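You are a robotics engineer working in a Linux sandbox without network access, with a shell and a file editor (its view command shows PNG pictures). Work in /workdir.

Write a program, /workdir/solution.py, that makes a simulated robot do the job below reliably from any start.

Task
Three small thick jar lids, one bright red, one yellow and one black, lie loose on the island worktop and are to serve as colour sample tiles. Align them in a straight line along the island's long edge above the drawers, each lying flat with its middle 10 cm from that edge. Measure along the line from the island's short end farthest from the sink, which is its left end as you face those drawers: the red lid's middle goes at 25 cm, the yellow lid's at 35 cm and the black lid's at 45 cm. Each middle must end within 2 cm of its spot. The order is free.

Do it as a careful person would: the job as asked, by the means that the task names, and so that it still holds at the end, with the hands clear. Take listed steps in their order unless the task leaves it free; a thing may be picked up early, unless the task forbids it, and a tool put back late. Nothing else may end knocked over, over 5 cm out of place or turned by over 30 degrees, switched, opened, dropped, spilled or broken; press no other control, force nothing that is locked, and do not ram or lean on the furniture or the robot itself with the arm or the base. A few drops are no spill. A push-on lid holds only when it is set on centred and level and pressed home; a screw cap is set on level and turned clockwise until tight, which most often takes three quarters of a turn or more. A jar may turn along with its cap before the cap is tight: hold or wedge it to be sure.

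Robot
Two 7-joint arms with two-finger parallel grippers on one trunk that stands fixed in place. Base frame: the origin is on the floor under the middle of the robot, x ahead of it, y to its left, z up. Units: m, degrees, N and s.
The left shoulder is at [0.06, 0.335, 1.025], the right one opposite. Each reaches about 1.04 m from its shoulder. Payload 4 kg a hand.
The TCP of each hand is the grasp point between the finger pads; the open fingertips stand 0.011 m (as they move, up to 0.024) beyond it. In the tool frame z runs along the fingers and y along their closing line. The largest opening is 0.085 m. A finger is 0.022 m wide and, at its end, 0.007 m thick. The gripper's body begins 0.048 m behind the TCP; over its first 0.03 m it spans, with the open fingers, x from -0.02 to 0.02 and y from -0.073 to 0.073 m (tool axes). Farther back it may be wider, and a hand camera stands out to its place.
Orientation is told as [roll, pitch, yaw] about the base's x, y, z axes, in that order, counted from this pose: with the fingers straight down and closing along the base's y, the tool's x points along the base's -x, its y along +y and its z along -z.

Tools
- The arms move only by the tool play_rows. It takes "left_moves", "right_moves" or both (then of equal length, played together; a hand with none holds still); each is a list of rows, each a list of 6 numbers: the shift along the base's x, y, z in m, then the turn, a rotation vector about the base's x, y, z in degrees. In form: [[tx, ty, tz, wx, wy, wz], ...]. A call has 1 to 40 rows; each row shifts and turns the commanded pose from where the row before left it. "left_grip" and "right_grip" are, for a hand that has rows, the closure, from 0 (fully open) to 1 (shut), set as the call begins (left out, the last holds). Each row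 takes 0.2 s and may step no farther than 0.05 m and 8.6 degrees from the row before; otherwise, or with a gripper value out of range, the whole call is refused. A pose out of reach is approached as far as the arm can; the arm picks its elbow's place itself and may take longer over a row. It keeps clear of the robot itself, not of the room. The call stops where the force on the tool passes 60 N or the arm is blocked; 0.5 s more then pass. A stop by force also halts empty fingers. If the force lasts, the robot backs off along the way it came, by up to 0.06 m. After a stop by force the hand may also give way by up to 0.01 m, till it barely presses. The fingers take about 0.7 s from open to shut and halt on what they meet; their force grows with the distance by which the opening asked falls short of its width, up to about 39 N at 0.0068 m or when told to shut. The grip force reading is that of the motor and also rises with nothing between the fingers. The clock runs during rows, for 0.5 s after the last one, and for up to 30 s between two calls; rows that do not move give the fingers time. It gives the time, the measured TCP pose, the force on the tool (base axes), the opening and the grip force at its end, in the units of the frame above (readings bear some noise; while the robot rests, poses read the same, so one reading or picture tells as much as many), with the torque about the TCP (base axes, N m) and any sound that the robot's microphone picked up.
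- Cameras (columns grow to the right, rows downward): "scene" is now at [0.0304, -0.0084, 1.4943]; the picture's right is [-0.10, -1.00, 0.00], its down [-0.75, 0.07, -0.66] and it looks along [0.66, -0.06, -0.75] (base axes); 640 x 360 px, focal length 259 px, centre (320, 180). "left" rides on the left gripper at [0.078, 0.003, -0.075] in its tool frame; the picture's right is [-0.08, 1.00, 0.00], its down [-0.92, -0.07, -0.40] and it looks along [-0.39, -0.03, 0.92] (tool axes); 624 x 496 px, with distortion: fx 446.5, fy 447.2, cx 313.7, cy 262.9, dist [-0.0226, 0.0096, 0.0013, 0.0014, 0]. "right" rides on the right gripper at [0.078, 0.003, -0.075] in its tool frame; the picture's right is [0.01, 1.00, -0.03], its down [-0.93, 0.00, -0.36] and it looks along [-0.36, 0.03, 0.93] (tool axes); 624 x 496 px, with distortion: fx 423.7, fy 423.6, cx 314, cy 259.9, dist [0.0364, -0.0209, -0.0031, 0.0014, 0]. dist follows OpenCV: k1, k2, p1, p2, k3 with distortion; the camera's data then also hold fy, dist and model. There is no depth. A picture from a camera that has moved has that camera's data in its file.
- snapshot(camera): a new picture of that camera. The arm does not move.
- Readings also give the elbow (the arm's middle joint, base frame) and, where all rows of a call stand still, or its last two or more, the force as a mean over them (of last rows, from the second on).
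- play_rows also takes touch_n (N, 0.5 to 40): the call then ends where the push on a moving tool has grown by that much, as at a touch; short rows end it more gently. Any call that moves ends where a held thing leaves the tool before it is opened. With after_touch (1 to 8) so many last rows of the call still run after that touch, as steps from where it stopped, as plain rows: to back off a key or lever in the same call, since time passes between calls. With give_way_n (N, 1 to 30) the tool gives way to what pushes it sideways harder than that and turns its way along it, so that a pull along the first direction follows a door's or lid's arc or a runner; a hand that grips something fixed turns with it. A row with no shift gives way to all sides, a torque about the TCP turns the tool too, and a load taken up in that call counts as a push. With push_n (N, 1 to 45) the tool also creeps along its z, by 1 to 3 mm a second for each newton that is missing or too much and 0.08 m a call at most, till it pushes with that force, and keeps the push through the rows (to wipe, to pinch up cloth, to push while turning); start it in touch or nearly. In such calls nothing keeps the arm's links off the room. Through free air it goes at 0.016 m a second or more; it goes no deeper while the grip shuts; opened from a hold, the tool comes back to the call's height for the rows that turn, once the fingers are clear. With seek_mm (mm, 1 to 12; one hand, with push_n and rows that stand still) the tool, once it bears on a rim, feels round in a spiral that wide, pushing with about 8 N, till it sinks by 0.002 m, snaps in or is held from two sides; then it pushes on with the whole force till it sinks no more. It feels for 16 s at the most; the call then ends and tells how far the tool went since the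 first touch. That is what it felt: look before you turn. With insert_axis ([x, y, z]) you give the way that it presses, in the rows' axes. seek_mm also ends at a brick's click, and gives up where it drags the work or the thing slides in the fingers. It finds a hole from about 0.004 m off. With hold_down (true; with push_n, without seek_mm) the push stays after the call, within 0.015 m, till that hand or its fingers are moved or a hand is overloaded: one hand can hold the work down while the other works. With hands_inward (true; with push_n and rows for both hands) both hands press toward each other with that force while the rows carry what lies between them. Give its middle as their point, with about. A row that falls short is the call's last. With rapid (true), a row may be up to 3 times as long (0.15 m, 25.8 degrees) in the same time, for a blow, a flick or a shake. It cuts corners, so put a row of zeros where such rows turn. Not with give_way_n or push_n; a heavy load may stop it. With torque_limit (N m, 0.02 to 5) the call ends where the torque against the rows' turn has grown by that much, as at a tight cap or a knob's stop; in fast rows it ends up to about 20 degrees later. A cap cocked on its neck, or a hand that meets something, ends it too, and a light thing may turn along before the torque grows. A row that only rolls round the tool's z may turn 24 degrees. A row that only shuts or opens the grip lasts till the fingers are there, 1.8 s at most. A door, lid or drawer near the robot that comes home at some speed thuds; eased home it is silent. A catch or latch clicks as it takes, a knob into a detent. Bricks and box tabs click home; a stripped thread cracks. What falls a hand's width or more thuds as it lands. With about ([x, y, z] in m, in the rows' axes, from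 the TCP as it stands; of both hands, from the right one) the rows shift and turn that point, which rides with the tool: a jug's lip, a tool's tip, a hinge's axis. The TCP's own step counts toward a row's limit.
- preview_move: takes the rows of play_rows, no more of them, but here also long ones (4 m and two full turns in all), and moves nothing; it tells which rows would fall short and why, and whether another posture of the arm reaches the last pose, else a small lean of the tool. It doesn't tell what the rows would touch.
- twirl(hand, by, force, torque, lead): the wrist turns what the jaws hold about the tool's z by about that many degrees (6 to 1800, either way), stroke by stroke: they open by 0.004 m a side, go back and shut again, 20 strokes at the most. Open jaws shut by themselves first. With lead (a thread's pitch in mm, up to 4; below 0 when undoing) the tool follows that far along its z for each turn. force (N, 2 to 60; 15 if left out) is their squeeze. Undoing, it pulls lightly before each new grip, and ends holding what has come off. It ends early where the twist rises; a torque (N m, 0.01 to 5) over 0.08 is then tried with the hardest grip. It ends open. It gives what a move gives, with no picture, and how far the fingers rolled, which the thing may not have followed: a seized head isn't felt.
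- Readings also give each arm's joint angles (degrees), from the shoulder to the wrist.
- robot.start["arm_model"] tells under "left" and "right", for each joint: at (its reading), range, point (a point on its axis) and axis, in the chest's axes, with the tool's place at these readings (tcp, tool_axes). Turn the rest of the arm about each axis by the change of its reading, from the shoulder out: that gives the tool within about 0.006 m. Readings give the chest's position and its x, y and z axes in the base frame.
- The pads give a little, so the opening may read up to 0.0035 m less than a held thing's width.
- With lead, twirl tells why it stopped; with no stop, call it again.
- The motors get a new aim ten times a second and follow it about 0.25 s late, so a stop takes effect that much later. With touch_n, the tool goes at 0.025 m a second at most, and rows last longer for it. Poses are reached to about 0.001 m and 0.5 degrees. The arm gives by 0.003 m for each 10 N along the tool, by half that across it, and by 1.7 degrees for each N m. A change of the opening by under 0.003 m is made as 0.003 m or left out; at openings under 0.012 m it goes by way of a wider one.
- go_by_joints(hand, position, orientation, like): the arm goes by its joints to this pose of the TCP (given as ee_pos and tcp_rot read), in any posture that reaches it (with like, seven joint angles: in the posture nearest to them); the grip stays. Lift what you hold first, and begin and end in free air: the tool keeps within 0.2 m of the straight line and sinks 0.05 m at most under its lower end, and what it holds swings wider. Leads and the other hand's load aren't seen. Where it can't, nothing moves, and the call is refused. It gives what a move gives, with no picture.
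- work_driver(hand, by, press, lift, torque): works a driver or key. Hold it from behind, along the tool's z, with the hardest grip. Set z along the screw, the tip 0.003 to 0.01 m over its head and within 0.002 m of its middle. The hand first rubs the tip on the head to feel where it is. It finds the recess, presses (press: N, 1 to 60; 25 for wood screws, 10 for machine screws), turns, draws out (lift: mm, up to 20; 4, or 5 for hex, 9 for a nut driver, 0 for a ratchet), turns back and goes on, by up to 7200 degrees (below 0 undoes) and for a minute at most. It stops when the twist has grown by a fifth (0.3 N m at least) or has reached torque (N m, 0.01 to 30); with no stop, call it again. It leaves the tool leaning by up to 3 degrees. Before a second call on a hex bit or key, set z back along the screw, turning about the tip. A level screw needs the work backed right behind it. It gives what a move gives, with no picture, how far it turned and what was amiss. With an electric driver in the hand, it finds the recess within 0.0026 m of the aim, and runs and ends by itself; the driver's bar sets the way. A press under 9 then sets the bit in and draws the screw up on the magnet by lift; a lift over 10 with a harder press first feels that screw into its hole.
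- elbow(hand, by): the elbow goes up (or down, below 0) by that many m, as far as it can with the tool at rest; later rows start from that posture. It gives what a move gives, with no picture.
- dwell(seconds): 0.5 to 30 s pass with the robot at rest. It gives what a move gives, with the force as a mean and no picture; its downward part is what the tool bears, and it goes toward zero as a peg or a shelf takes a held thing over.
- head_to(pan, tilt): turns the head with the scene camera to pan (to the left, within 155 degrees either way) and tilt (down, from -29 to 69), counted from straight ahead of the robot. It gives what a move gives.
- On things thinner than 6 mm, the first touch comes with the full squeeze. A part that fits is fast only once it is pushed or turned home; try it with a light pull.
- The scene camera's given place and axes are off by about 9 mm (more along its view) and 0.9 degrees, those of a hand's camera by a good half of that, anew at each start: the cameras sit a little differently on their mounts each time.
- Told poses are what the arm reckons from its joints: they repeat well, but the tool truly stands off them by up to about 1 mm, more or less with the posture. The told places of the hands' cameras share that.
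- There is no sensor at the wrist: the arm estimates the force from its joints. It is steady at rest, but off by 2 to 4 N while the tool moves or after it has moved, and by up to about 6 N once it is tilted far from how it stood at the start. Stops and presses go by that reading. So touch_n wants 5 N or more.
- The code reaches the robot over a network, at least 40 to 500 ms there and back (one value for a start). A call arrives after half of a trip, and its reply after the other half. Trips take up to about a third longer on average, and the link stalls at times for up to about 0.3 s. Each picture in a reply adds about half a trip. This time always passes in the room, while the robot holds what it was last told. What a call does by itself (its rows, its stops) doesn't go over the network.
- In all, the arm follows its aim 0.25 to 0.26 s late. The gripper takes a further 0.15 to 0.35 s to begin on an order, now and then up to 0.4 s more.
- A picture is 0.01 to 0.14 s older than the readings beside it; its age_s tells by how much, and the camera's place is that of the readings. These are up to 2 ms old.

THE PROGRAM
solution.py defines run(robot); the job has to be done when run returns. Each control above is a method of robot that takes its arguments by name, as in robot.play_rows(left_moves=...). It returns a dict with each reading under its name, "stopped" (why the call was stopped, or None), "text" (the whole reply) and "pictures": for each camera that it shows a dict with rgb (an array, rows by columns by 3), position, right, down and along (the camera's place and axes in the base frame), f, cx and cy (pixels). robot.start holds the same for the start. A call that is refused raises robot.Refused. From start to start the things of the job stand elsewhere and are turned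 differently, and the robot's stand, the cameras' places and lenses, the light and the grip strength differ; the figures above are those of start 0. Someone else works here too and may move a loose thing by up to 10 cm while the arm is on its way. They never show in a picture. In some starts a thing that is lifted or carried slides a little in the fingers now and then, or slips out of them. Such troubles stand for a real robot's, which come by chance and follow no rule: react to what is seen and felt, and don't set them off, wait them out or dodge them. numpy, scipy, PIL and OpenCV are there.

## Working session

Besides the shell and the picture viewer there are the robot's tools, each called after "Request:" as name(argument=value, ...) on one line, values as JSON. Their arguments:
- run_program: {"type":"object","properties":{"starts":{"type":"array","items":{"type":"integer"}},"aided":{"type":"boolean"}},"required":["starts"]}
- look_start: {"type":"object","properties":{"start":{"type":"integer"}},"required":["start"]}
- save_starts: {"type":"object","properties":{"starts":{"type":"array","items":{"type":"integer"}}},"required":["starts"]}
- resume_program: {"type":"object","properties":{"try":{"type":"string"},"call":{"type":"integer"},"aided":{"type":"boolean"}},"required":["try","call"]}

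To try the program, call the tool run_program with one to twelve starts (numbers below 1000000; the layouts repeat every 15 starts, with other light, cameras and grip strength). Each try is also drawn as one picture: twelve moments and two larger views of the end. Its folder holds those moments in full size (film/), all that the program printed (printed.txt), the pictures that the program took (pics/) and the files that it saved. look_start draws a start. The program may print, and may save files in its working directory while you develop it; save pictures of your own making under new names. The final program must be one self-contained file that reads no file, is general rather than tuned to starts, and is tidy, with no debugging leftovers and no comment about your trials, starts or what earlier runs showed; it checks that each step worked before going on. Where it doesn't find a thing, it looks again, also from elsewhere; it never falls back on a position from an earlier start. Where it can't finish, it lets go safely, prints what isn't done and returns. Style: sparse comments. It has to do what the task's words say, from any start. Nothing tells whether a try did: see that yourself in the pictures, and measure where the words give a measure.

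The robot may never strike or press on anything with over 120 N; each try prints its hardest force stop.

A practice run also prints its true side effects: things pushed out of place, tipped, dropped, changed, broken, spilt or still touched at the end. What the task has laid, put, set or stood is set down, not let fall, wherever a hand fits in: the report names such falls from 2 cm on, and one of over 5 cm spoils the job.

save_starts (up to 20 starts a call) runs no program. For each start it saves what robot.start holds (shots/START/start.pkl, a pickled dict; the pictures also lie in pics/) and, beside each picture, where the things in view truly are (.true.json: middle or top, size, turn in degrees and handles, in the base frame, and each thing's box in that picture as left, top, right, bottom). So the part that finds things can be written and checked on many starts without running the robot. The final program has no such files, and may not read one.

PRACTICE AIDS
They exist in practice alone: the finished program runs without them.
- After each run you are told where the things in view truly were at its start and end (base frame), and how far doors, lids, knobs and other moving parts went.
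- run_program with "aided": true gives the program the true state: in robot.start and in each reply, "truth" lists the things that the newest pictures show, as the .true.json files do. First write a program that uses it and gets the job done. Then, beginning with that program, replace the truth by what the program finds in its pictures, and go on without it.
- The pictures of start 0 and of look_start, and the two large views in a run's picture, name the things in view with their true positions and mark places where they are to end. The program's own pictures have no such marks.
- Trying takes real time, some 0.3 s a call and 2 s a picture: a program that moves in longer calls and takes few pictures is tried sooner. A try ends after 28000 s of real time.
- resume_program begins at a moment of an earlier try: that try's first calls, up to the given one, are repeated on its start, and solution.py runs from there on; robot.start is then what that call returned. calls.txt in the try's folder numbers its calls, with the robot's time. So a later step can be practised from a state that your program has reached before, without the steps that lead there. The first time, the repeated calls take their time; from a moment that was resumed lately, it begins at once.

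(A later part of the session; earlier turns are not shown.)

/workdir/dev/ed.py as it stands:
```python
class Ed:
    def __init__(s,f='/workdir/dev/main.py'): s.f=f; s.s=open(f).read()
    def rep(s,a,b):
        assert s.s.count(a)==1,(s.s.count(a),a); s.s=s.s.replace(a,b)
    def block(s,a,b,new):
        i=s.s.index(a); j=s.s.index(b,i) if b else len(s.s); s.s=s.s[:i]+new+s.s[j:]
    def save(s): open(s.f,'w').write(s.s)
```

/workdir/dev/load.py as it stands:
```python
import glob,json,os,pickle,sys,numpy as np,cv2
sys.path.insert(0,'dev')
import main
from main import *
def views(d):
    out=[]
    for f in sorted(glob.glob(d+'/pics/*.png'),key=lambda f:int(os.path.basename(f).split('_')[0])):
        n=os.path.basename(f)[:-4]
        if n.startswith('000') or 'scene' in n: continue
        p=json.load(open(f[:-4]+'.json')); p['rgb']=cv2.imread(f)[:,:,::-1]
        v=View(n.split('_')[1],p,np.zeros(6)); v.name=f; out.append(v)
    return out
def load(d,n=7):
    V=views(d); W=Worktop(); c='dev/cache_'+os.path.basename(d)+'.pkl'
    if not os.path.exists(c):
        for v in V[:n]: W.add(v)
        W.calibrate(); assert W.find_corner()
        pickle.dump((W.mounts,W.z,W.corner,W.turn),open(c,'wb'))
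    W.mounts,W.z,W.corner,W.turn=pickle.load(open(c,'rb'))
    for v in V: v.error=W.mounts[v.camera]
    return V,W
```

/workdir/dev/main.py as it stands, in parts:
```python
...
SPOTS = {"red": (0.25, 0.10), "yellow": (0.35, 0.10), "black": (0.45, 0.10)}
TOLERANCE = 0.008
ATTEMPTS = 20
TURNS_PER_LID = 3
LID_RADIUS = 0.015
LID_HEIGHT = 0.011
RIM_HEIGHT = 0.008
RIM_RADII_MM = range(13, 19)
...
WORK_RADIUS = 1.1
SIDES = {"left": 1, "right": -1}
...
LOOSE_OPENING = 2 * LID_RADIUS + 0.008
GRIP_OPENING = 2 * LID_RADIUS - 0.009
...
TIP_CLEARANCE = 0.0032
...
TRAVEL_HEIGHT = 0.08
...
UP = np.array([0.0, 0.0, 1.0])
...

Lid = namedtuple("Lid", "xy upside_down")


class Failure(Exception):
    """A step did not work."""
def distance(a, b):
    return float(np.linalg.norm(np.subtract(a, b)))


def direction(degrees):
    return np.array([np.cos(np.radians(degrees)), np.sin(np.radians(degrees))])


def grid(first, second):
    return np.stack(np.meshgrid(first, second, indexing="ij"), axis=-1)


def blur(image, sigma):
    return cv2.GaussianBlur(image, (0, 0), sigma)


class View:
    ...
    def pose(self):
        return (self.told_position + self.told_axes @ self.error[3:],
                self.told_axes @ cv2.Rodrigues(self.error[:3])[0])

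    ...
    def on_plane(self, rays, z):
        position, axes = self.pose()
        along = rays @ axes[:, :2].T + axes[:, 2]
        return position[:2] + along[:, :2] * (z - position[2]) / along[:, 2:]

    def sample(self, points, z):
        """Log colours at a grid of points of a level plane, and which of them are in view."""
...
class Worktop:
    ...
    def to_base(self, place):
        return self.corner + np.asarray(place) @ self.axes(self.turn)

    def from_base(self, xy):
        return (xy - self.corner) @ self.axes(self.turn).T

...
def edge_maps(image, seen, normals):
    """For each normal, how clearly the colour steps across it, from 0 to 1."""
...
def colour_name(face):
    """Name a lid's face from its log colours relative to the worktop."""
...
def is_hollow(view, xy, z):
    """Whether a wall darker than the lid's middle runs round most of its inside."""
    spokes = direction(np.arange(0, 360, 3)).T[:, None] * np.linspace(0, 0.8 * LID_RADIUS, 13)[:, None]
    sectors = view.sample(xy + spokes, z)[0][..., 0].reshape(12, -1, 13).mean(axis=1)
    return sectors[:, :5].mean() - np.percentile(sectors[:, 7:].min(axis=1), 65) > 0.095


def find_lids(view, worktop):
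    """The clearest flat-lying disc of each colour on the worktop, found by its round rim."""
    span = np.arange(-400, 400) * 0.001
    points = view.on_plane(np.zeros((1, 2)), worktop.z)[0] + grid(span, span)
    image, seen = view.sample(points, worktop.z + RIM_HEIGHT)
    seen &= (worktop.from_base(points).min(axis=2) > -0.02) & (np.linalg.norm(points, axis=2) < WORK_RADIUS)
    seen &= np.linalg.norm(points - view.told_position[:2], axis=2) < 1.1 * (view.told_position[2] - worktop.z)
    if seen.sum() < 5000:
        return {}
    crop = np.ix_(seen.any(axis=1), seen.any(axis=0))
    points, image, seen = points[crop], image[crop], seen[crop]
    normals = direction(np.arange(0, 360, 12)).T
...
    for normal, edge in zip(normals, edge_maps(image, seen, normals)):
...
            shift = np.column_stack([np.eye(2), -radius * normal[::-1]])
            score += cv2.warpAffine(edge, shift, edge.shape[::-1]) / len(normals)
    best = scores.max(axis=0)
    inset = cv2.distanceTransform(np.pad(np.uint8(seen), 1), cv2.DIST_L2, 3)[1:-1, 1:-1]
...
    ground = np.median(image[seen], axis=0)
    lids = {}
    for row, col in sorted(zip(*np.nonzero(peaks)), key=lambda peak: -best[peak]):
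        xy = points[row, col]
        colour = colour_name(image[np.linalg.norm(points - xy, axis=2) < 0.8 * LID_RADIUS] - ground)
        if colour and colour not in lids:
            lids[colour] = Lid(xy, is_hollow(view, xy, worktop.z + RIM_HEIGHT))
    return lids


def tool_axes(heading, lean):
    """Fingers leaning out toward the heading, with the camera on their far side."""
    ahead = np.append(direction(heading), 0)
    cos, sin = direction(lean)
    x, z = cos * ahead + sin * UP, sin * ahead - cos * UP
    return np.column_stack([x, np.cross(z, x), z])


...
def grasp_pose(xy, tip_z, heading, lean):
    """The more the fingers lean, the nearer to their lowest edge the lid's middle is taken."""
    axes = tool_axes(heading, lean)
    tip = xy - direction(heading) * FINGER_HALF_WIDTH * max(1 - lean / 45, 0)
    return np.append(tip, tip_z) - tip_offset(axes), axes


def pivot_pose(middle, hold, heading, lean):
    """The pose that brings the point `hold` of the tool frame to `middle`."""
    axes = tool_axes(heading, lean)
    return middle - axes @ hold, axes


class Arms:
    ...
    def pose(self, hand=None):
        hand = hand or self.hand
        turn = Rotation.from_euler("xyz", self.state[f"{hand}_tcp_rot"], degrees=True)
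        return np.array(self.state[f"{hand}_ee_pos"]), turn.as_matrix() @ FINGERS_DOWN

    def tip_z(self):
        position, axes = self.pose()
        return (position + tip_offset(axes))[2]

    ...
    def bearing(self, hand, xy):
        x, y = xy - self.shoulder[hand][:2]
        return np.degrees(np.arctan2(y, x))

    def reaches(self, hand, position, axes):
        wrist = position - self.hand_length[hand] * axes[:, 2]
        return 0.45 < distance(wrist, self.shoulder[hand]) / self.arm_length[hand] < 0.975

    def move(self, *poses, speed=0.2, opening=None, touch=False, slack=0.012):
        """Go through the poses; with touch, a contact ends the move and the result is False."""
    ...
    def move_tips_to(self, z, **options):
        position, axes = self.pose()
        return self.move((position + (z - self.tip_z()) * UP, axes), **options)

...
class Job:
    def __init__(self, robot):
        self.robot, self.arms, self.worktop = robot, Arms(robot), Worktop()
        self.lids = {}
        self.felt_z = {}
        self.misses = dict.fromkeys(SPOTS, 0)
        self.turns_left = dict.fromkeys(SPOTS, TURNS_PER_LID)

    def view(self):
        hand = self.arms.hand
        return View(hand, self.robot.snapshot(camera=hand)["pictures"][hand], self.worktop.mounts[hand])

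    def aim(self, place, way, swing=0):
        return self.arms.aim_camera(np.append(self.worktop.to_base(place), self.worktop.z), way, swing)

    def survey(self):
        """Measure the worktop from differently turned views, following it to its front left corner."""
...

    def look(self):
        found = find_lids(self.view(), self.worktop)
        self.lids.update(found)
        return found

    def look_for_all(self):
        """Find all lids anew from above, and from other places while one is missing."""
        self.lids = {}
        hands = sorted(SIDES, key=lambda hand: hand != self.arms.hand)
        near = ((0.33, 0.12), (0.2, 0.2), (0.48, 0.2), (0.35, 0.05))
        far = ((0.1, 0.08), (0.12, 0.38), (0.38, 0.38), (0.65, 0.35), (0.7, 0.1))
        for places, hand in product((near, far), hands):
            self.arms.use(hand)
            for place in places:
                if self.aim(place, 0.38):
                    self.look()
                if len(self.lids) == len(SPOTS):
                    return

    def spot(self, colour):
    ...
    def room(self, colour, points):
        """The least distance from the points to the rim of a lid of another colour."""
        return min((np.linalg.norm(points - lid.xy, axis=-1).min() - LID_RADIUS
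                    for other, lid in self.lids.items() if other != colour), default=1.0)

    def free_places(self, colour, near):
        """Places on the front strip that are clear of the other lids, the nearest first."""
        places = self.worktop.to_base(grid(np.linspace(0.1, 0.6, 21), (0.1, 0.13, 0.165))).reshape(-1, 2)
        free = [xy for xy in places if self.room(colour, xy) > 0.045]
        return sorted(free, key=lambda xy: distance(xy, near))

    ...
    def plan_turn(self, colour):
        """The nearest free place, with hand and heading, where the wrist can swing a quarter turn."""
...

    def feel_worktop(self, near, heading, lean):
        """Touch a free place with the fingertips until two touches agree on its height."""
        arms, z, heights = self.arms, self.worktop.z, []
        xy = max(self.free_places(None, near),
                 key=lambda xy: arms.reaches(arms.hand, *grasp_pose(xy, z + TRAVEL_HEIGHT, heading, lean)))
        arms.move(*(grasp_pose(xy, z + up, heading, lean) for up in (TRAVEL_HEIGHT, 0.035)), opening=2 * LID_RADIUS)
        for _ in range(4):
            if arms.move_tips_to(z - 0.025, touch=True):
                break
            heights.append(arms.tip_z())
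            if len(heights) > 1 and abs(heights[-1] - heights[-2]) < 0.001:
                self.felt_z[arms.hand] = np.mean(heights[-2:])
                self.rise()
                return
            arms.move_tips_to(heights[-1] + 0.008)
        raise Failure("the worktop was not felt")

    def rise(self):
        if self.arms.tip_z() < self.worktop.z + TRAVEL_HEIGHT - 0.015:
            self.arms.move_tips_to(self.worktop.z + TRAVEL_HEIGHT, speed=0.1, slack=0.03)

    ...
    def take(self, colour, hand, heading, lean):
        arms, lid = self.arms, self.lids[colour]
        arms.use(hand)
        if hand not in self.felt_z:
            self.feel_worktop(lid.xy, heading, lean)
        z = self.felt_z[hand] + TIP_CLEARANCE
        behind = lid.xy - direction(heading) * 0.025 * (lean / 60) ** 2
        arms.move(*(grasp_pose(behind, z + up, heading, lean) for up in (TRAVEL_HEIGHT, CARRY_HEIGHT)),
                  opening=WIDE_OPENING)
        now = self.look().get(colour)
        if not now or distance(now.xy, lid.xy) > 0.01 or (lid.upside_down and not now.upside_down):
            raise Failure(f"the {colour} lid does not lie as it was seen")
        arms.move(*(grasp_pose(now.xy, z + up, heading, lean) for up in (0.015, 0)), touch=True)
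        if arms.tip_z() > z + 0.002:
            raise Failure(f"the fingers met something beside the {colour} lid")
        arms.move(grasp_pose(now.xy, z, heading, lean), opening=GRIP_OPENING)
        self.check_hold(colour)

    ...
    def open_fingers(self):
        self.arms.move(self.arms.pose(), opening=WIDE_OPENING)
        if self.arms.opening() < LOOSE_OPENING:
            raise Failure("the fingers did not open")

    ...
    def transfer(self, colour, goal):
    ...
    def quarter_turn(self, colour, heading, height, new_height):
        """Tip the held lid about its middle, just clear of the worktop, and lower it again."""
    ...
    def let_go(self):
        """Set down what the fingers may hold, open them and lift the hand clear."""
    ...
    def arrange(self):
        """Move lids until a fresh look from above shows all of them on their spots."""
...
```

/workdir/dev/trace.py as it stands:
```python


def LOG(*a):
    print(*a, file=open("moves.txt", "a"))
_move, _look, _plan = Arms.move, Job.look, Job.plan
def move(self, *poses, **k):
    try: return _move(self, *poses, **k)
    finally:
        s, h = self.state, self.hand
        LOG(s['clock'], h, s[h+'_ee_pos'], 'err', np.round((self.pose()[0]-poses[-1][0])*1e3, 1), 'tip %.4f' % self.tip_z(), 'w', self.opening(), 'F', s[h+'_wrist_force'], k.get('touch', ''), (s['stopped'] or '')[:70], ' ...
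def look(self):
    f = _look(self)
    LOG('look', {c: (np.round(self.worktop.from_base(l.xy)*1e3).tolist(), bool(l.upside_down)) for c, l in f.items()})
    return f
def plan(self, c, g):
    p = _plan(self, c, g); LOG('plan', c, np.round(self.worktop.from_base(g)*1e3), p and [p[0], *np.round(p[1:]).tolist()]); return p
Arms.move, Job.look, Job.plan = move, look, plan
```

View /workdir/dev/m.png

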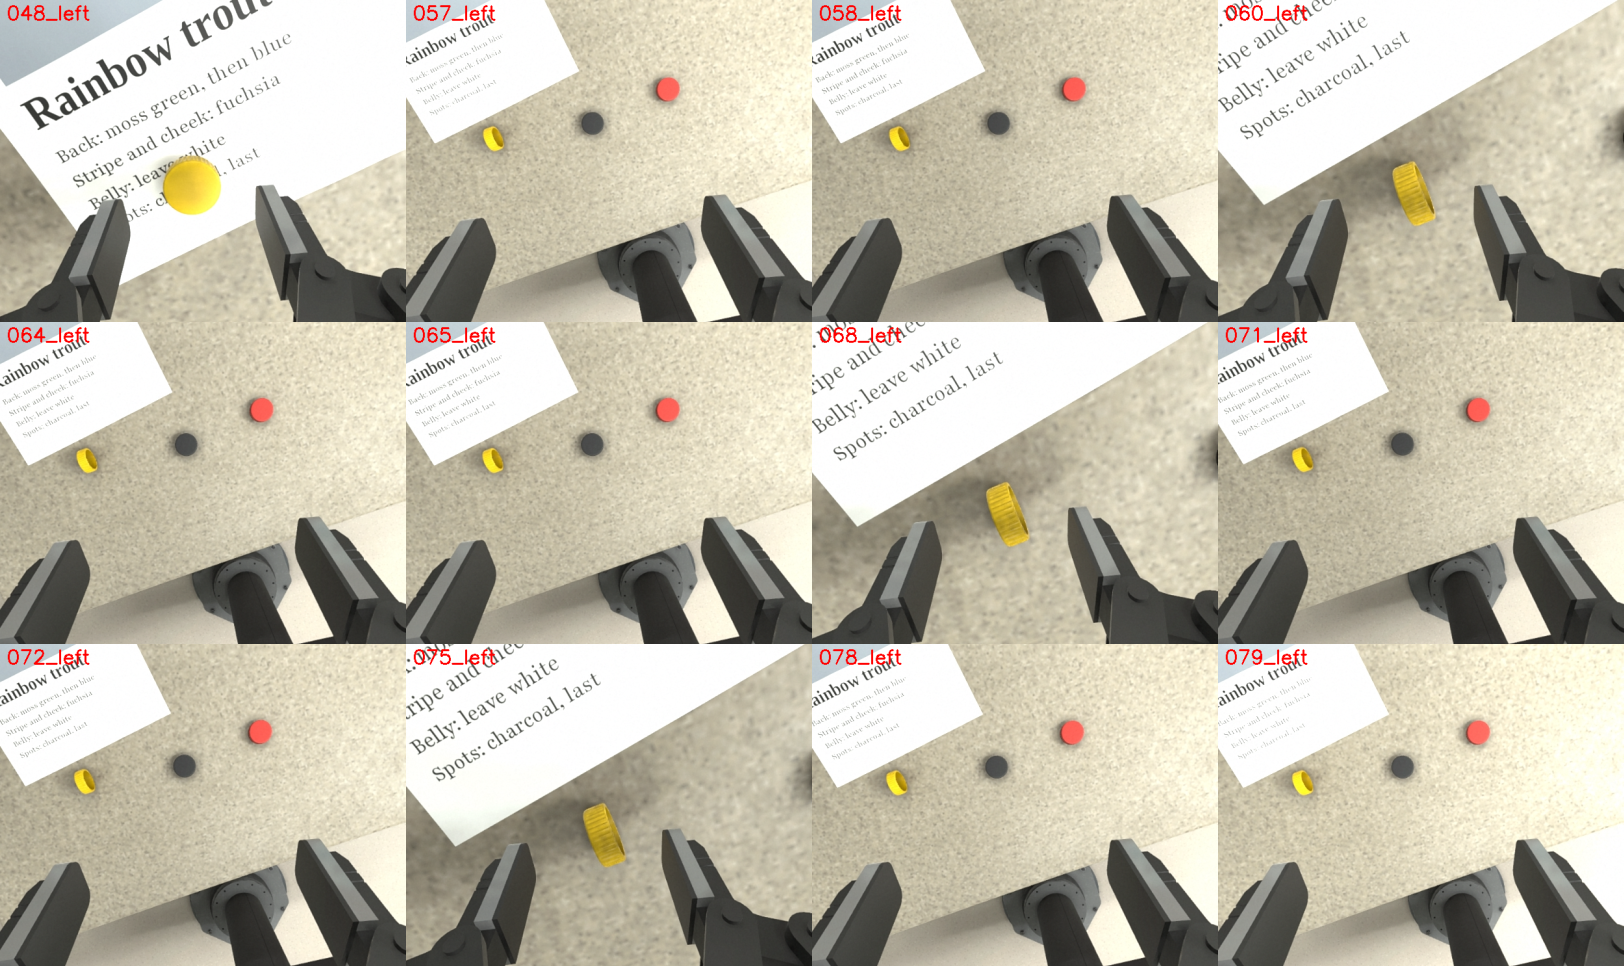

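```bash
cd /workdir && PYTHONPATH=dev python - <<'E'
from ed import Ed
e=Ed()
e.block('def find_lids(','def tool_axes','''def top_view(view, worktop, height):
    """Points a millimetre apart below the camera, their colours relative to the worktop, and which show it."""
    span = np.arange(-400, 400) * 0.001
    points = view.on_plane(np.zeros((1, 2)), worktop.z)[0] + grid(span, span)
    image, seen = view.sample(points, worktop.z + height)
    seen &= (worktop.from_base(points).min(axis=2) > -0.02) & (np.linalg.norm(points, axis=2) < WORK_RADIUS)
    seen &= np.linalg.norm(points - view.told_position[:2], axis=2) < 1.1 * (view.told_position[2] - worktop.z)
    if seen.sum() < 2000:
        raise Failure("the worktop is not in view")
    crop = np.ix_(seen.any(axis=1), seen.any(axis=0))
    return points[crop], image[crop] - np.median(image[seen], axis=0), seen[crop]


def find_lids(view, worktop):
    """The clearest flat-lying disc of each colour on the worktop, found by its round rim."""
    points, image, seen = top_view(view, worktop, RIM_HEIGHT)
    normals = direction(np.arange(0, 360, 12)).T
    scores = np.zeros((len(RIM_RADII_MM), *seen.shape), np.float32)
    for normal, edge in zip(normals, edge_maps(image, seen, normals)):
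        for score, radius in zip(scores, RIM_RADII_MM):
            shift = np.column_stack([np.eye(2), -radius * normal[::-1]])
            score += cv2.warpAffine(edge, shift, edge.shape[::-1]) / len(normals)
    best = scores.max(axis=0)
    inset = cv2.distanceTransform(np.pad(np.uint8(seen), 1), cv2.DIST_L2, 3)[1:-1, 1:-1]
    peaks = (best > 0.58) & (best == cv2.dilate(best, np.ones((25, 25)))) & (inset > max(RIM_RADII_MM))
    lids = {}
    for peak in sorted(zip(*np.nonzero(peaks)), key=lambda peak: -best[peak]):
        xy = points[peak]
        colour = colour_name(image[np.linalg.norm(points - xy, axis=2) < 0.8 * LID_RADIUS])
        if colour and colour not in lids:
            lids[colour] = Lid(xy, is_hollow(view, xy, worktop.z + RIM_HEIGHT))
    return lids


def find_patch(view, worktop, colour):
    """The most sharply outlined patch of that colour that could be a lid, lying or standing."""
    points, image, seen = top_view(view, worktop, LID_RADIUS)
    tint = blur(image @ np.float32(TINTS[colour]), 0.8)
    slope = np.hypot(*np.gradient(tint))
    best, sharpest = None, 0.06
    for level in np.arange(0.2, 1.6, 0.1):
        for outline in cv2.findContours(np.uint8((tint > level) | ~seen), cv2.RETR_LIST, cv2.CHAIN_APPROX_NONE)[0]:
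            if not 200 < cv2.contourArea(outline) < 900:
                continue
            cols, rows = outline[:, 0].T
            xy, sides, angle = cv2.minAreaRect(np.float32(points[rows, cols]))
            sharpness = np.percentile(slope[rows, cols], 25)
            if (sharpness > sharpest and abs(max(sides) - 2 * LID_RADIUS) < 0.006
                    and colour_name(image[np.linalg.norm(points - xy, axis=2) < 0.004]) == colour):
                best, sharpest = Patch(np.array(xy), min(sides), angle + 90 * (sides[0] > sides[1])), sharpness
    return best


''')
e.rep('''"xy upside_down")
''','''"xy upside_down")
Patch = namedtuple("Patch", "xy width across")
''')
e.rep('''TOLERANCE = 0.008
''','''TINTS = {"red": (1, -1, 0), "yellow": (0, 1, -1), "black": (-0.5, -0.5, 0)}
TOLERANCE = 0.008
''')
e.rep('''    def look(self):
        found = find_lids(self.view(), self.worktop)
''','''    def look(self):
        self.last_view = self.view()
        found = find_lids(self.last_view, self.worktop)
''')
e.rep('''        self.felt_z = {}
''','''        self.last_view = None
        self.felt_z = {}
''')
e.rep('''                if self.aim(place, 0.38):
                    self.look()
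                if len(self.lids) == len(SPOTS):
                    return
''','''                if not self.aim(place, 0.38):
                    continue
                self.look()
                patches = {c: find_patch(self.last_view, self.worktop, c) for c in SPOTS if c not in self.lids}
                for colour, patch in patches.items():
                    if patch and self.room(colour, patch.xy) > 0:
                        self.inspect(colour, patch.xy)
                if len(self.lids) == len(SPOTS):
                    return

    def inspect(self, colour, xy):
        """Look straight down on what may be the lid, and lay it flat if it stands on its edge."""
        place = self.worktop.from_base(xy)
        if self.aim(place, 0.22) and colour not in self.look():
            patch = find_patch(self.last_view, self.worktop, colour)
            if patch and distance(patch.xy, xy) < 0.02 and patch.width < 2 * LID_HEIGHT:
                self.tip_over(colour, patch)
                self.aim(place, 0.22)
                self.look()

    def tip_over(self, colour, patch):
        """Brush the top of a standing lid with the shut fingers, toward the middle of the front strip."""
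        arms = self.arms
        push = direction(patch.across)
        if push @ (self.worktop.to_base((self.worktop.from_base(patch.xy)[0], 0.15)) - patch.xy) < 0:
            push = -push
        start, end = patch.xy - 0.035 * push, patch.xy + 0.01 * push
        heading = arms.bearing(arms.hand, patch.xy)
        high = self.worktop.z + TRAVEL_HEIGHT
        lean = max(range(10, 46, 5), key=lambda lean: all(
            arms.reaches(arms.hand, *grasp_pose(xy, high, heading, lean)) for xy in (start, end)))
        self.lids[colour] = Lid(patch.xy, False)
        z = self.surface(patch.xy, heading, lean) + 1.55 * LID_RADIUS
        del self.lids[colour]
        arms.move(grasp_pose(start, high, heading, lean), opening=0)
        arms.move(*(grasp_pose(xy, z, heading, lean) for xy in (start, end)), touch=True)
        self.rise()
''')
e.block('    def feel_worktop','    def rise','''    def surface(self, near, heading, lean):
        """The worktop's height for this hand, from two agreeing touches of a free place."""
        arms, z, heights = self.arms, self.worktop.z, []
        if arms.hand in self.felt_z:
            return self.felt_z[arms.hand]
        xy = max(self.free_places(None, near),
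                 key=lambda xy: arms.reaches(arms.hand, *grasp_pose(xy, z + TRAVEL_HEIGHT, heading, lean)))
        arms.move(*(grasp_pose(xy, z + up, heading, lean) for up in (TRAVEL_HEIGHT, 0.035)), opening=2 * LID_RADIUS)
        for _ in range(4):
            if arms.move_tips_to(z - 0.025, touch=True):
                break
            heights.append(arms.tip_z())
            if len(heights) > 1 and abs(heights[-1] - heights[-2]) < 0.001:
                self.rise()
                return self.felt_z.setdefault(arms.hand, np.mean(heights[-2:]))
            arms.move_tips_to(heights[-1] + 0.008)
        raise Failure("the worktop was not felt")

''')
e.rep('''        if hand not in self.felt_z:
            self.feel_worktop(lid.xy, heading, lean)
        z = self.felt_z[hand] + TIP_CLEARANCE
''','''        z = self.surface(lid.xy, heading, lean) + TIP_CLEARANCE
''')
e.rep('''        now = self.look().get(colour)
''','''        now = self.look().get(colour)
        if not now:
            self.rise()
            self.inspect(colour, lid.xy)
''')
e.save()
E
cat > dev/stage_rim.py <<'E'


def run(robot):
    job = Job(robot); job.survey(); job.look_for_all(); W = job.worktop; A = job.arms
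    rng = np.random.default_rng(int(W.z * 1e6))
    def truth(tag):
        job.aim((.33, .12), .38)
        T = robot.snapshot(camera=A.hand)['truth']
        print(tag, [(*np.round(W.from_base(np.array(t['centre'][:2]))*1e3).astype(int).tolist(), t['tilt']) for t in T if t['name'] == 'jar lid'])
    fp = find_patch
    def logged(v, w, c):
        p = fp(v, w, c); LOG('patch', c, p and (np.round(w.from_base(p.xy) * 1e3), round(p.width * 1e3), round(p.across))); return p
    globals()['find_patch'] = logged
    for c in ('black', 'red', 'yellow'):
        try:
            xy, hand, heading = job.plan_turn(c)
            if distance(xy, job.lids[c].xy) > TOLERANCE: job.transfer(c, xy)
            job.take(c, hand, heading, 60); job.quarter_turn(c, heading, LID_HEIGHT / 2, LID_RADIUS)
            middle = np.append(job.lids[c].xy, job.felt_z[hand] + LID_RADIUS); hold = np.array([0, 0, .018])
            A.move(A.pose(), opening=LOOSE_OPENING)
            A.move(*(pivot_pose(middle, hold, heading, l) for l in range(-30, 21, 3)))
            A.move(A.pose(), opening=GRIP_OPENING)
            hs = np.linspace(heading, heading + SIDES[hand] * rng.uniform(0, 150), 20)
            A.move(*(pivot_pose(middle + .004 * UP, hold, h, 18) for h in hs), pivot_pose(middle, hold, hs[-1], 18))
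            job.open_fingers(); job.rise()
        except Failure as e: print('staging', e); job.let_go()
        truth('staged'); LOG('=== solve')
        try: job.arrange()
        except Failure as e: print('FAIL', e)
        truth('   end')
E
cat dev/main.py dev/trace.py dev/stage_rim.py > solution.py; python -c "import solution"
cat > dev/t12.py <<'E'
import sys,time; sys.path.insert(0,'dev')
from load import *
V,W=load(sys.argv[1])
for v in V[int(sys.argv[2]):int(sys.argv[3])]:
    t=time.time(); r={c:find_patch(v,W,c) for c in SPOTS}
    print(v.name[-13:],round(time.time()-t,2),{c:p and (np.round(W.from_base(p.xy)*1e3).tolist(),round(p.width*1e3),round(p.across)) for c,p in r.items()})
E
python dev/t12.py runs/011_start8 7 18
```

```text
025_right.png 0.38 {'red': ([424.0, 189.0], 30, 45), 'yellow': ([190.0, 160.0], 30, 153), 'black': ([315.0, 179.0], 30, 90)}
/035_left.png 0.25 {'red': None, 'yellow': ([188.0, 163.0], 29, 90), 'black': ([217.0, 90.0], 13, 72)}
/044_left.png 0.25 {'red': None, 'yellow': ([175.0, 272.0], 29, 45), 'black': None}
/045_left.png 0.26 {'red': None, 'yellow': ([175.0, 272.0], 29, 45), 'black': None}
/048_left.png 0.25 {'red': None, 'yellow': ([175.0, 272.0], 28, 90), 'black': None}
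/057_left.png 0.35 {'red': ([425.0, 191.0], 29, 180), 'yellow': ([188.0, 203.0], 22, 90), 'black': ([316.0, 181.0], 29, 90)}
/058_left.png 0.36 {'red': ([425.0, 191.0], 29, 180), 'yellow': ([188.0, 203.0], 22, 90), 'black': ([316.0, 181.0], 29, 180)}
/060_left.png 0.25 {'red': None, 'yellow': ([188.0, 202.0], 15, 90), 'black': None}
/064_left.png 0.36 {'red': ([425.0, 191.0], 30, 180), 'yellow': ([188.0, 204.0], 22, 90), 'black': ([316.0, 181.0], 29, 180)}
/065_left.png 0.37 {'red': ([425.0, 191.0], 30, 180), 'yellow': ([188.0, 203.0], 22, 90), 'black': ([316.0, 181.0], 29, 180)}
/068_left.png 0.25 {'red': None, 'yellow': ([188.0, 202.0], 15, 90), 'black': None}
```

```bash
cd /workdir && PYTHONPATH=dev python - <<'E'
from ed import Ed
e=Ed()
e.rep('def find_patch(view, worktop, colour):','def find_patch(view, worktop, colour, near, within):')
e.rep('''            if (sharpness > sharpest and abs(max(sides) - 2 * LID_RADIUS) < 0.006
''','''            if (sharpness > sharpest and distance(xy, near) < within and abs(max(sides) - 2 * LID_RADIUS) < 0.006
''')
e.rep('''                patches = {c: find_patch(self.last_view, self.worktop, c) for c in SPOTS if c not in self.lids}
                for colour, patch in patches.items():
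                    if patch and self.room(colour, patch.xy) > 0:
''','''                view = self.last_view
                for colour in [colour for colour in SPOTS if colour not in self.lids]:
                    patch = find_patch(view, self.worktop, colour, self.worktop.to_base(place), 0.2)
                    if patch and self.room(colour, patch.xy) > 0:
''')
e.rep('''find_patch(self.last_view, self.worktop, colour)
            if patch and distance(patch.xy, xy) < 0.02 and''','''find_patch(self.last_view, self.worktop, colour, xy, 0.02)
            if patch and''')
e.save()
E
sed -i 's/def logged(v, w, c):/def logged(v, w, c, *a):/; s/p = fp(v, w, c);/p = fp(v, w, c, *a);/' dev/stage_rim.py
cat dev/main.py dev/trace.py dev/stage_rim.py > solution.py; python -c "import solution"
```

```text
(no output)
```

Request:
run_program(starts=[0,4,9,10,101,107], aided=true)

```text
start 0: the program ran to its end; ended at 545 s after 227 calls; force stops 0; side effects: none; picture: runs/012_start0/film.png
truly, at the start (base frame, m): jar lid middle [0.698, -0.118, 0.907], turned -89.0 degrees; jar lid middle [0.665, 0.121, 0.907], turned -89.0 degrees; jar lid middle [0.687, -0.008, 0.907], turned -89.0 degrees
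truly, at the end (base frame, m): jar lid middle [0.606, 0.06, 0.907], turned -179.0 degrees; jar lid middle [0.607, -0.04, 0.907], turned -107.0 degrees; jar lid middle [0.607, -0.141, 0.907], turned -51.0 degrees; trout print middle [0.88, 0.113, 0.902], its own corners [[0.726, 0.199, 0.902], [0.759, -0.014, 0.902], [1.034, 0.027, 0.902], [1.002, 0.241, 0.902]], 100% lying open; top tool cabinet drawer middle [0.744, -0.008, 0.773], slid to 0.0 (shut 0.0, open 0.475)
truly, parts that move: top tool cabinet drawer slides from 0 (shut) to 475 (open) mm: 0 at the start, 0 to 0 on the way, 0 at the end; second tool cabinet drawer slides from 0 (shut) to 475 (open) mm: 0 at the start, 0 to 0 on the way, 0 at the end; third tool cabinet drawer slides from 0 (shut) to 475 (open) mm: 0 at the start, 0 to 0 on the way, 0 at the end
staged [(428, 191, 0), (188, 160, 0), (321, 130, 90)]
   end [(250, 102, 0), (351, 101, 0), (450, 100, 0)]
staged [(256, 101, 90), (351, 101, 0), (450, 100, 0)]
   end [(249, 101, 0), (351, 101, 0), (450, 100, 0)]
staged [(249, 101, 0), (347, 100, 90), (450, 100, 0)]
   end [(249, 101, 0), (349, 101, 0), (450, 100, 0)]

start 4: the program ran to its end; ended at 425 s after 202 calls; force stops 0; side effects: none; picture: runs/012_start4/film.png
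truly, at the start (base frame, m): jar lid middle [0.677, -0.193, 0.908], turned -94.0 degrees; jar lid middle [0.663, 0.049, 0.908], turned -94.0 degrees; jar lid middle [0.675, -0.082, 0.908], turned -94.0 degrees; top tool cabinet drawer middle [0.732, -0.086, 0.773], slid to 0.0 (shut 0.0, open 0.475)
truly, at the end (base frame, m): jar lid middle [0.599, -0.009, 0.908], turned 135.0 degrees; jar lid middle [0.593, -0.111, 0.908], turned 112.0 degrees; jar lid middle [0.585, -0.21, 0.908], turned -161.0 degrees; trout print middle [0.877, 0.024, 0.902], its own corners [[0.73, 0.122, 0.902], [0.746, -0.094, 0.902], [1.024, -0.073, 0.903], [1.008, 0.142, 0.903]], 100% lying open; top tool cabinet drawer middle [0.732, -0.086, 0.773], slid to 0.0 (shut 0.0, open 0.475)
truly, parts that move: top tool cabinet drawer slides from 0 (shut) to 475 (open) mm: 0 at the start, 0 to 0 on the way, 0 at the end; second tool cabinet drawer slides from 0 (shut) to 475 (open) mm: 0 at the start, 0 to 0 on the way, 0 at the end; third tool cabinet drawer slides from 0 (shut) to 475 (open) mm: 0 at the start, 0 to 0 on the way, 0 at the end
staged [(428, 190, 0), (187, 160, 0), (327, 166, 90)]
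   end [(252, 100, 0), (351, 100, 0), (451, 100, 0)]
staged [(253, 98, 90), (351, 100, 0), (451, 100, 0)]
   end [(250, 100, 0), (351, 100, 0), (451, 100, 0)]
staged [(250, 100, 0), (353, 92, 90), (451, 100, 0)]
   end [(250, 100, 0), (352, 101, 0), (451, 100, 0)]

start 9: the program ran to its end; ended at 602 s after 259 calls; force stops 0; side effects: none; picture: runs/012_start9/film.png
truly, at the start (base frame, m): jar lid middle [0.729, -0.168, 0.905], turned -95.0 degrees; jar lid middle [0.72, 0.073, 0.905], turned -95.0 degrees; jar lid middle [0.729, -0.058, 0.905], turned -95.0 degrees
truly, at the end (base frame, m): jar lid middle [0.653, 0.017, 0.905], turned -81.0 degrees; jar lid middle [0.645, -0.082, 0.905], turned 5.0 degrees; jar lid middle [0.637, -0.182, 0.905], turned -45.0 degrees; trout print middle [0.933, 0.045, 0.9], its own corners [[0.788, 0.145, 0.9], [0.8, -0.07, 0.9], [1.078, -0.055, 0.901], [1.067, 0.16, 0.901]], 100% lying open; top tool cabinet drawer middle [0.786, -0.063, 0.771], slid to 0.0 (shut 0.0, open 0.475)
truly, parts that move: top tool cabinet drawer slides from 0 (shut) to 475 (open) mm: 0 at the start, 0 to 0 on the way, 0 at the end; second tool cabinet drawer slides from 0 (shut) to 475 (open) mm: 0 at the start, 0 to 0 on the way, 0 at the end; third tool cabinet drawer slides from 0 (shut) to 475 (open) mm: 0 at the start, 0 to 0 on the way, 0 at the end
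staged [(428, 190, 0), (189, 161, 0), (319, 95, 90)]
   end [(250, 100, 0), (350, 100, 0), (450, 99, 0)]
staged [(176, 100, 90), (350, 100, 0), (450, 99, 0)]
   end [(250, 99, 0), (350, 100, 0), (450, 99, 0)]
staged [(250, 99, 0), (342, 99, 90), (450, 99, 0)]
   end [(250, 99, 0), (349, 99, 0), (450, 99, 0)]

start 10: the program ran to its end; ended at 532 s after 231 calls; force stops 0; side effects: none; picture: runs/012_start10/film.png
truly, at the start (base frame, m): jar lid middle [0.75, -0.151, 0.913], turned -95.0 degrees; jar lid middle [0.749, -0.041, 0.913], turned -95.0 degrees
truly, at the end (base frame, m): jar lid middle [0.673, 0.034, 0.913], turned -78.0 degrees; jar lid middle [0.666, -0.066, 0.913], turned -49.0 degrees; jar lid middle [0.656, -0.165, 0.913], turned -55.0 degrees; trout print middle [0.953, 0.063, 0.907], its own corners [[0.808, 0.163, 0.907], [0.82, -0.053, 0.907], [1.099, -0.037, 0.908], [1.086, 0.179, 0.908]], 100% lying open; top tool cabinet drawer middle [0.806, -0.045, 0.778], slid to 0.0 (shut 0.0, open 0.475)
truly, parts that move: top tool cabinet drawer slides from 0 (shut) to 475 (open) mm: 0 at the start, 0 to 0 on the way, 0 at the end; second tool cabinet drawer slides from 0 (shut) to 475 (open) mm: 0 at the start, 0 to 0 on the way, 0 at the end; third tool cabinet drawer slides from 0 (shut) to 475 (open) mm: 0 at the start, 0 to 0 on the way, 0 at the end
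staged [(427, 191, 0), (188, 162, 0), (377, 103, 90)]
   end [(249, 99, 0), (350, 99, 0), (449, 99, 0)]
staging stopped in row 22 (left hand): the held thing left the tool; the commanded pose is now the measured one
staged [(119, 99, 0), (350, 99, 0), (449, 99, 0)]
   end [(249, 100, 0), (350, 99, 0), (449, 99, 0)]
staged [(249, 100, 0), (380, 102, 90), (449, 99, 0)]
   end [(249, 100, 0), (350, 101, 0), (449, 99, 0)]

start 101: the program ran to its end; ended at 624 s after 267 calls; force stops 0; side effects: none; picture: runs/012_start101/film.png
truly, at the start (base frame, m): jar lid middle [0.77, -0.043, 0.9], turned -87.0 degrees; jar lid middle [0.727, 0.195, 0.9], turned -87.0 degrees; jar lid middle [0.754, 0.066, 0.9], turned -87.0 degrees
truly, at the end (base frame, m): jar lid middle [0.67, 0.125, 0.9], turned 172.0 degrees; jar lid middle [0.674, 0.03, 0.9], turned 0.0 degrees; jar lid middle [0.679, -0.07, 0.9], turned 164.0 degrees; trout print middle [0.942, 0.196, 0.895], its own corners [[0.785, 0.275, 0.895], [0.826, 0.063, 0.895], [1.1, 0.117, 0.895], [1.058, 0.329, 0.895]], 100% lying open; top tool cabinet drawer middle [0.811, 0.069, 0.766], slid to 0.0 (shut 0.0, open 0.475)
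truly, parts that move: top tool cabinet drawer slides from 0 (shut) to 475 (open) mm: 0 at the start, 0 to 0 on the way, 0 at the end; second tool cabinet drawer slides from 0 (shut) to 475 (open) mm: 0 at the start, 0 to 0 on the way, 0 at the end; third tool cabinet drawer slides from 0 (shut) to 475 (open) mm: 0 at the start, 0 to 0 on the way, 0 at the end
staged [(428, 192, 0), (188, 162, 0), (272, 102, 90)]
Looking again: stopped in row 9 (left hand): the held thing left the tool; the commanded pose is now the measured one
   end [(250, 99, 0), (351, 101, 0), (450, 100, 0)]
staged [(256, 98, 90), (351, 101, 0), (450, 100, 0)]
   end [(255, 101, 0), (351, 101, 0), (450, 100, 0)]
staged [(255, 101, 0), (519, 99, 90), (450, 100, 0)]
   end [(255, 101, 0), (350, 100, 0), (450, 100, 0)]

start 107: the program ran to its end; ended at 544 s after 242 calls; force stops 0; side effects: none; picture: runs/012_start107/film.png
truly, at the start (base frame, m): jar lid middle [0.699, -0.165, 0.902], turned -96.0 degrees; jar lid middle [0.695, 0.077, 0.902], turned -96.0 degrees; jar lid middle [0.701, -0.055, 0.902], turned -96.0 degrees
truly, at the end (base frame, m): jar lid middle [0.627, 0.025, 0.902], turned -63.0 degrees; jar lid middle [0.618, -0.077, 0.902], turned 25.0 degrees; jar lid middle [0.604, -0.172, 0.902], turned 128.0 degrees; trout print middle [0.908, 0.043, 0.897], its own corners [[0.765, 0.147, 0.897], [0.772, -0.069, 0.897], [1.051, -0.06, 0.897], [1.044, 0.155, 0.897]], 100% lying open; top tool cabinet drawer middle [0.758, -0.061, 0.768], slid to 0.0 (shut 0.0, open 0.475)
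truly, parts that move: top tool cabinet drawer slides from 0 (shut) to 475 (open) mm: 0 at the start, 0 to 0 on the way, 0 at the end; second tool cabinet drawer slides from 0 (shut) to 475 (open) mm: 0 at the start, 0 to 0 on the way, 0 at the end; third tool cabinet drawer slides from 0 (shut) to 475 (open) mm: 0 at the start, 0 to 0 on the way, 0 at the end
staged [(428, 191, 0), (188, 161, 0), (353, 130, 90)]
Looking again: stopped in row 6 (right hand): the held thing left the tool; the commanded pose is now the measured one
   end [(249, 101, 0), (350, 101, 0), (446, 97, 0)]
staged [(250, 102, 90), (350, 101, 0), (446, 97, 0)]
   end [(247, 99, 0), (350, 101, 0), (446, 97, 0)]
staged [(247, 99, 0), (351, 112, 90), (446, 97, 0)]
   end [(247, 99, 0), (350, 101, 0), (446, 97, 0)]
```

```bash
cd /workdir && for s in 0 4 9 10 101 107; do echo "-- $s"; grep -E "^(patch|look|===)" runs/012_start$s/moves.txt | grep -A6 "===" | grep -v "^--" | sed 's/array//; s/\.0//g; s/False/F/g; s/True/T/g' | tr '\n' ' ' | sed 's/===/\n/g' | cut -c1-420; echo; done
```

```text
-- 0

 solve look {'yellow': ([189, 161], F), 'red': ([426, 190], F)} patch black (([319., 130.]), 14, 83) look {'yellow': ([187, 161], F), 'red': ([429, 191], F)} patch black (([319., 130.]), 16, 82) look {'black': ([302, 132], T), 'yellow': ([187, 161], F), 'red': ([429, 191], F)} look {'black': ([302, 133], T)} 
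 solve look {'yellow': ([350, 101], F), 'black': ([449, 101], F)} patch red (([256., 100.]), 13, 180) look {'yellow': ([352, 101], F)} patch red (([256., 100.]), 12, 180) look {'red': ([260, 120], T), 'yellow': ([351, 101], F)} look {'red': ([262, 120], T)} 
 solve look {'black': ([448, 101], F), 'red': ([248, 101], F)} patch yellow (([346.,  99.]), 12, 45) look {'red': ([248, 101], F), 'black': ([448, 100], F)} patch yellow (([346., 100.]), 12, 45) look {'yellow': ([326, 107], T), 'red': ([248, 101], F), 'black': ([448, 100], F)} look {'yellow': ([325, 106], T), 'red': ([245, 99], F)} 

-- 4

 solve look {'yellow': ([188, 161], F), 'red': ([428, 191], F)} patch black (([325., 167.]), 17, 32) look {'yellow': ([187, 161], F), 'red': ([428, 191], F)} patch black (([327., 165.]), 12, 27) look {'yellow': ([186, 160], F), 'black': ([343, 150], F), 'red': ([429, 190], F)} look {'black': ([344, 150], F)} 
 solve look {'black': ([450, 100], F), 'yellow': ([351, 101], F)} patch red (([253.,  98.]), 13, 4) look {'yellow': ([351, 100], F)} patch red (([253.,  97.]), 14, 180) look {'red': ([246, 114], T), 'yellow': ([352, 100], F)} look {'red': ([246, 115], T)} 
 solve look {'black': ([449, 100], F), 'red': ([250, 100], F)} patch yellow (([353.,  92.]), 13, 104) look {'red': ([249, 101], F), 'black': ([450, 100], F)} patch yellow (([353.,  92.]), 13, 104) look {'yellow': ([372, 92], T), 'red': ([249, 100], F), 'black': ([449, 100], F)} look {'yellow': ([374, 92], T)} 

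-- 9

 solve look {'yellow': ([187, 162], F), 'red': ([426, 191], F)} patch black (([317.,  96.]), 13, 45) look {} patch black (([317.,  97.]), 15, 45) look {'black': ([303, 107], T)} look {'black': ([302, 109], T)} 
 solve look {'black': ([449, 100], F), 'yellow': ([350, 101], F)} patch red (([175., 100.]), 21, 124) look {} patch red (([176., 100.]), 13, 117) look {'red': ([197, 101], T)} look {'red': ([198, 102], T)} 
 solve look {'black': ([449, 100], F), 'red': ([250, 100], F)} patch yellow (([342.,  98.]), 13, 180) look {'red': ([248, 100], F), 'black': ([452, 100], F)} patch yellow (([342.,  99.]), 13, 180) look {'yellow': ([348, 118], T), 'red': ([248, 99], F), 'black': ([451, 99], F)} look {'yellow': ([349, 118], T), 'red': ([249, 98], F)} 

-- 10

 solve look {'yellow': ([187, 161], F), 'red': ([427, 191], F)} patch black (([375., 103.]), 15, 45) look {'red': ([428, 192], F)} patch black (([375., 104.]), 16, 45) look {'black': ([362, 116], T), 'red': ([428, 192], F)} look {'black': ([362, 117], T)} 
 solve look {'yellow': ([349, 99], F), 'black': ([448, 99], F), 'red': ([117, 99], F)} look {'red': ([119, 99], F)} look {'yellow': ([351, 99], F), 'red': ([249, 100], F)} look {'black': ([448, 99], F), 'yellow': ([349, 99], F), 'red': ([249, 99], F)} look {'yellow': ([349, 98], F)} look {'yellow': ([374, 100], F), 'black': ([449, 100], F)} 
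 solve look {'black': ([448, 99], F), 'red': ([250, 99], F)} patch yellow (([380., 101.]), 14, 35) look {'black': ([448, 99], F), 'red': ([248, 99], F)} patch yellow (([380., 101.]), 13, 34) look {'yellow': ([363, 114], T), 'black': ([448, 99], F), 'red': ([248, 99], F)} look {'yellow': ([363, 114], T)} 

-- 101

 solve look {'yellow': ([189, 162], F), 'red': ([428, 192], F)} patch black (([271., 103.]), 17, 90) look {'yellow': ([188, 163], F)} patch black (([269., 102.]), 16, 90) look {'black': ([245, 101], F), 'yellow': ([188, 163], F)} look {'black': ([245, 99], F), 'yellow': ([187, 161], F)} 
 solve look {'black': ([449, 100], F), 'yellow': ([351, 101], F)} patch red (([256.,  98.]), 13, 18) look {'yellow': ([352, 102], F)} patch red (([256.,  98.]), 14, 18) look {'red': ([250, 114], T), 'yellow': ([352, 101], F)} look {'red': ([250, 113], T)} 
 solve look {'black': ([449, 99], F), 'red': ([255, 101], F)} patch yellow (([519.,  98.]), 21, 45) look {'black': ([450, 100], F)} patch yellow (([519.,  98.]), 12, 45) look {'yellow': ([508, 112], T), 'black': ([451, 100], F)} look {'yellow': ([508, 112], T), 'black': ([450, 99], F)} 

-- 107

 solve look {'yellow': ([188, 162], F), 'red': ([429, 191], F)} patch black (([351., 131.]), 14, 153) look {'yellow': ([187, 162], F), 'red': ([430, 191], F)} patch black (([351., 130.]), 15, 153) look {'black': ([365, 145], T), 'yellow': ([187, 162], F), 'red': ([430, 192], F)} look {'black': ([370, 145], T)} 
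 solve look {'black': ([446, 99], F), 'yellow': ([350, 101], F)} patch red (([250., 103.]), 17, 90) look {'yellow': ([351, 101], F)} patch red (([251., 102.]), 13, 90) look {'red': ([268, 103], T), 'yellow': ([351, 102], F)} look {'red': ([269, 104], T), 'yellow': ([351, 100], F)} 
 solve look {'black': ([446, 98], F), 'red': ([248, 99], F)} patch yellow (([351., 112.]), 12, 82) look {'red': ([247, 98], F), 'black': ([444, 99], F)} patch yellow (([350., 112.]), 12, 82) look {'yellow': ([331, 121], T), 'red': ([247, 98], F), 'black': ([445, 98], F)} look {'yellow': ([333, 121], T)} 
```

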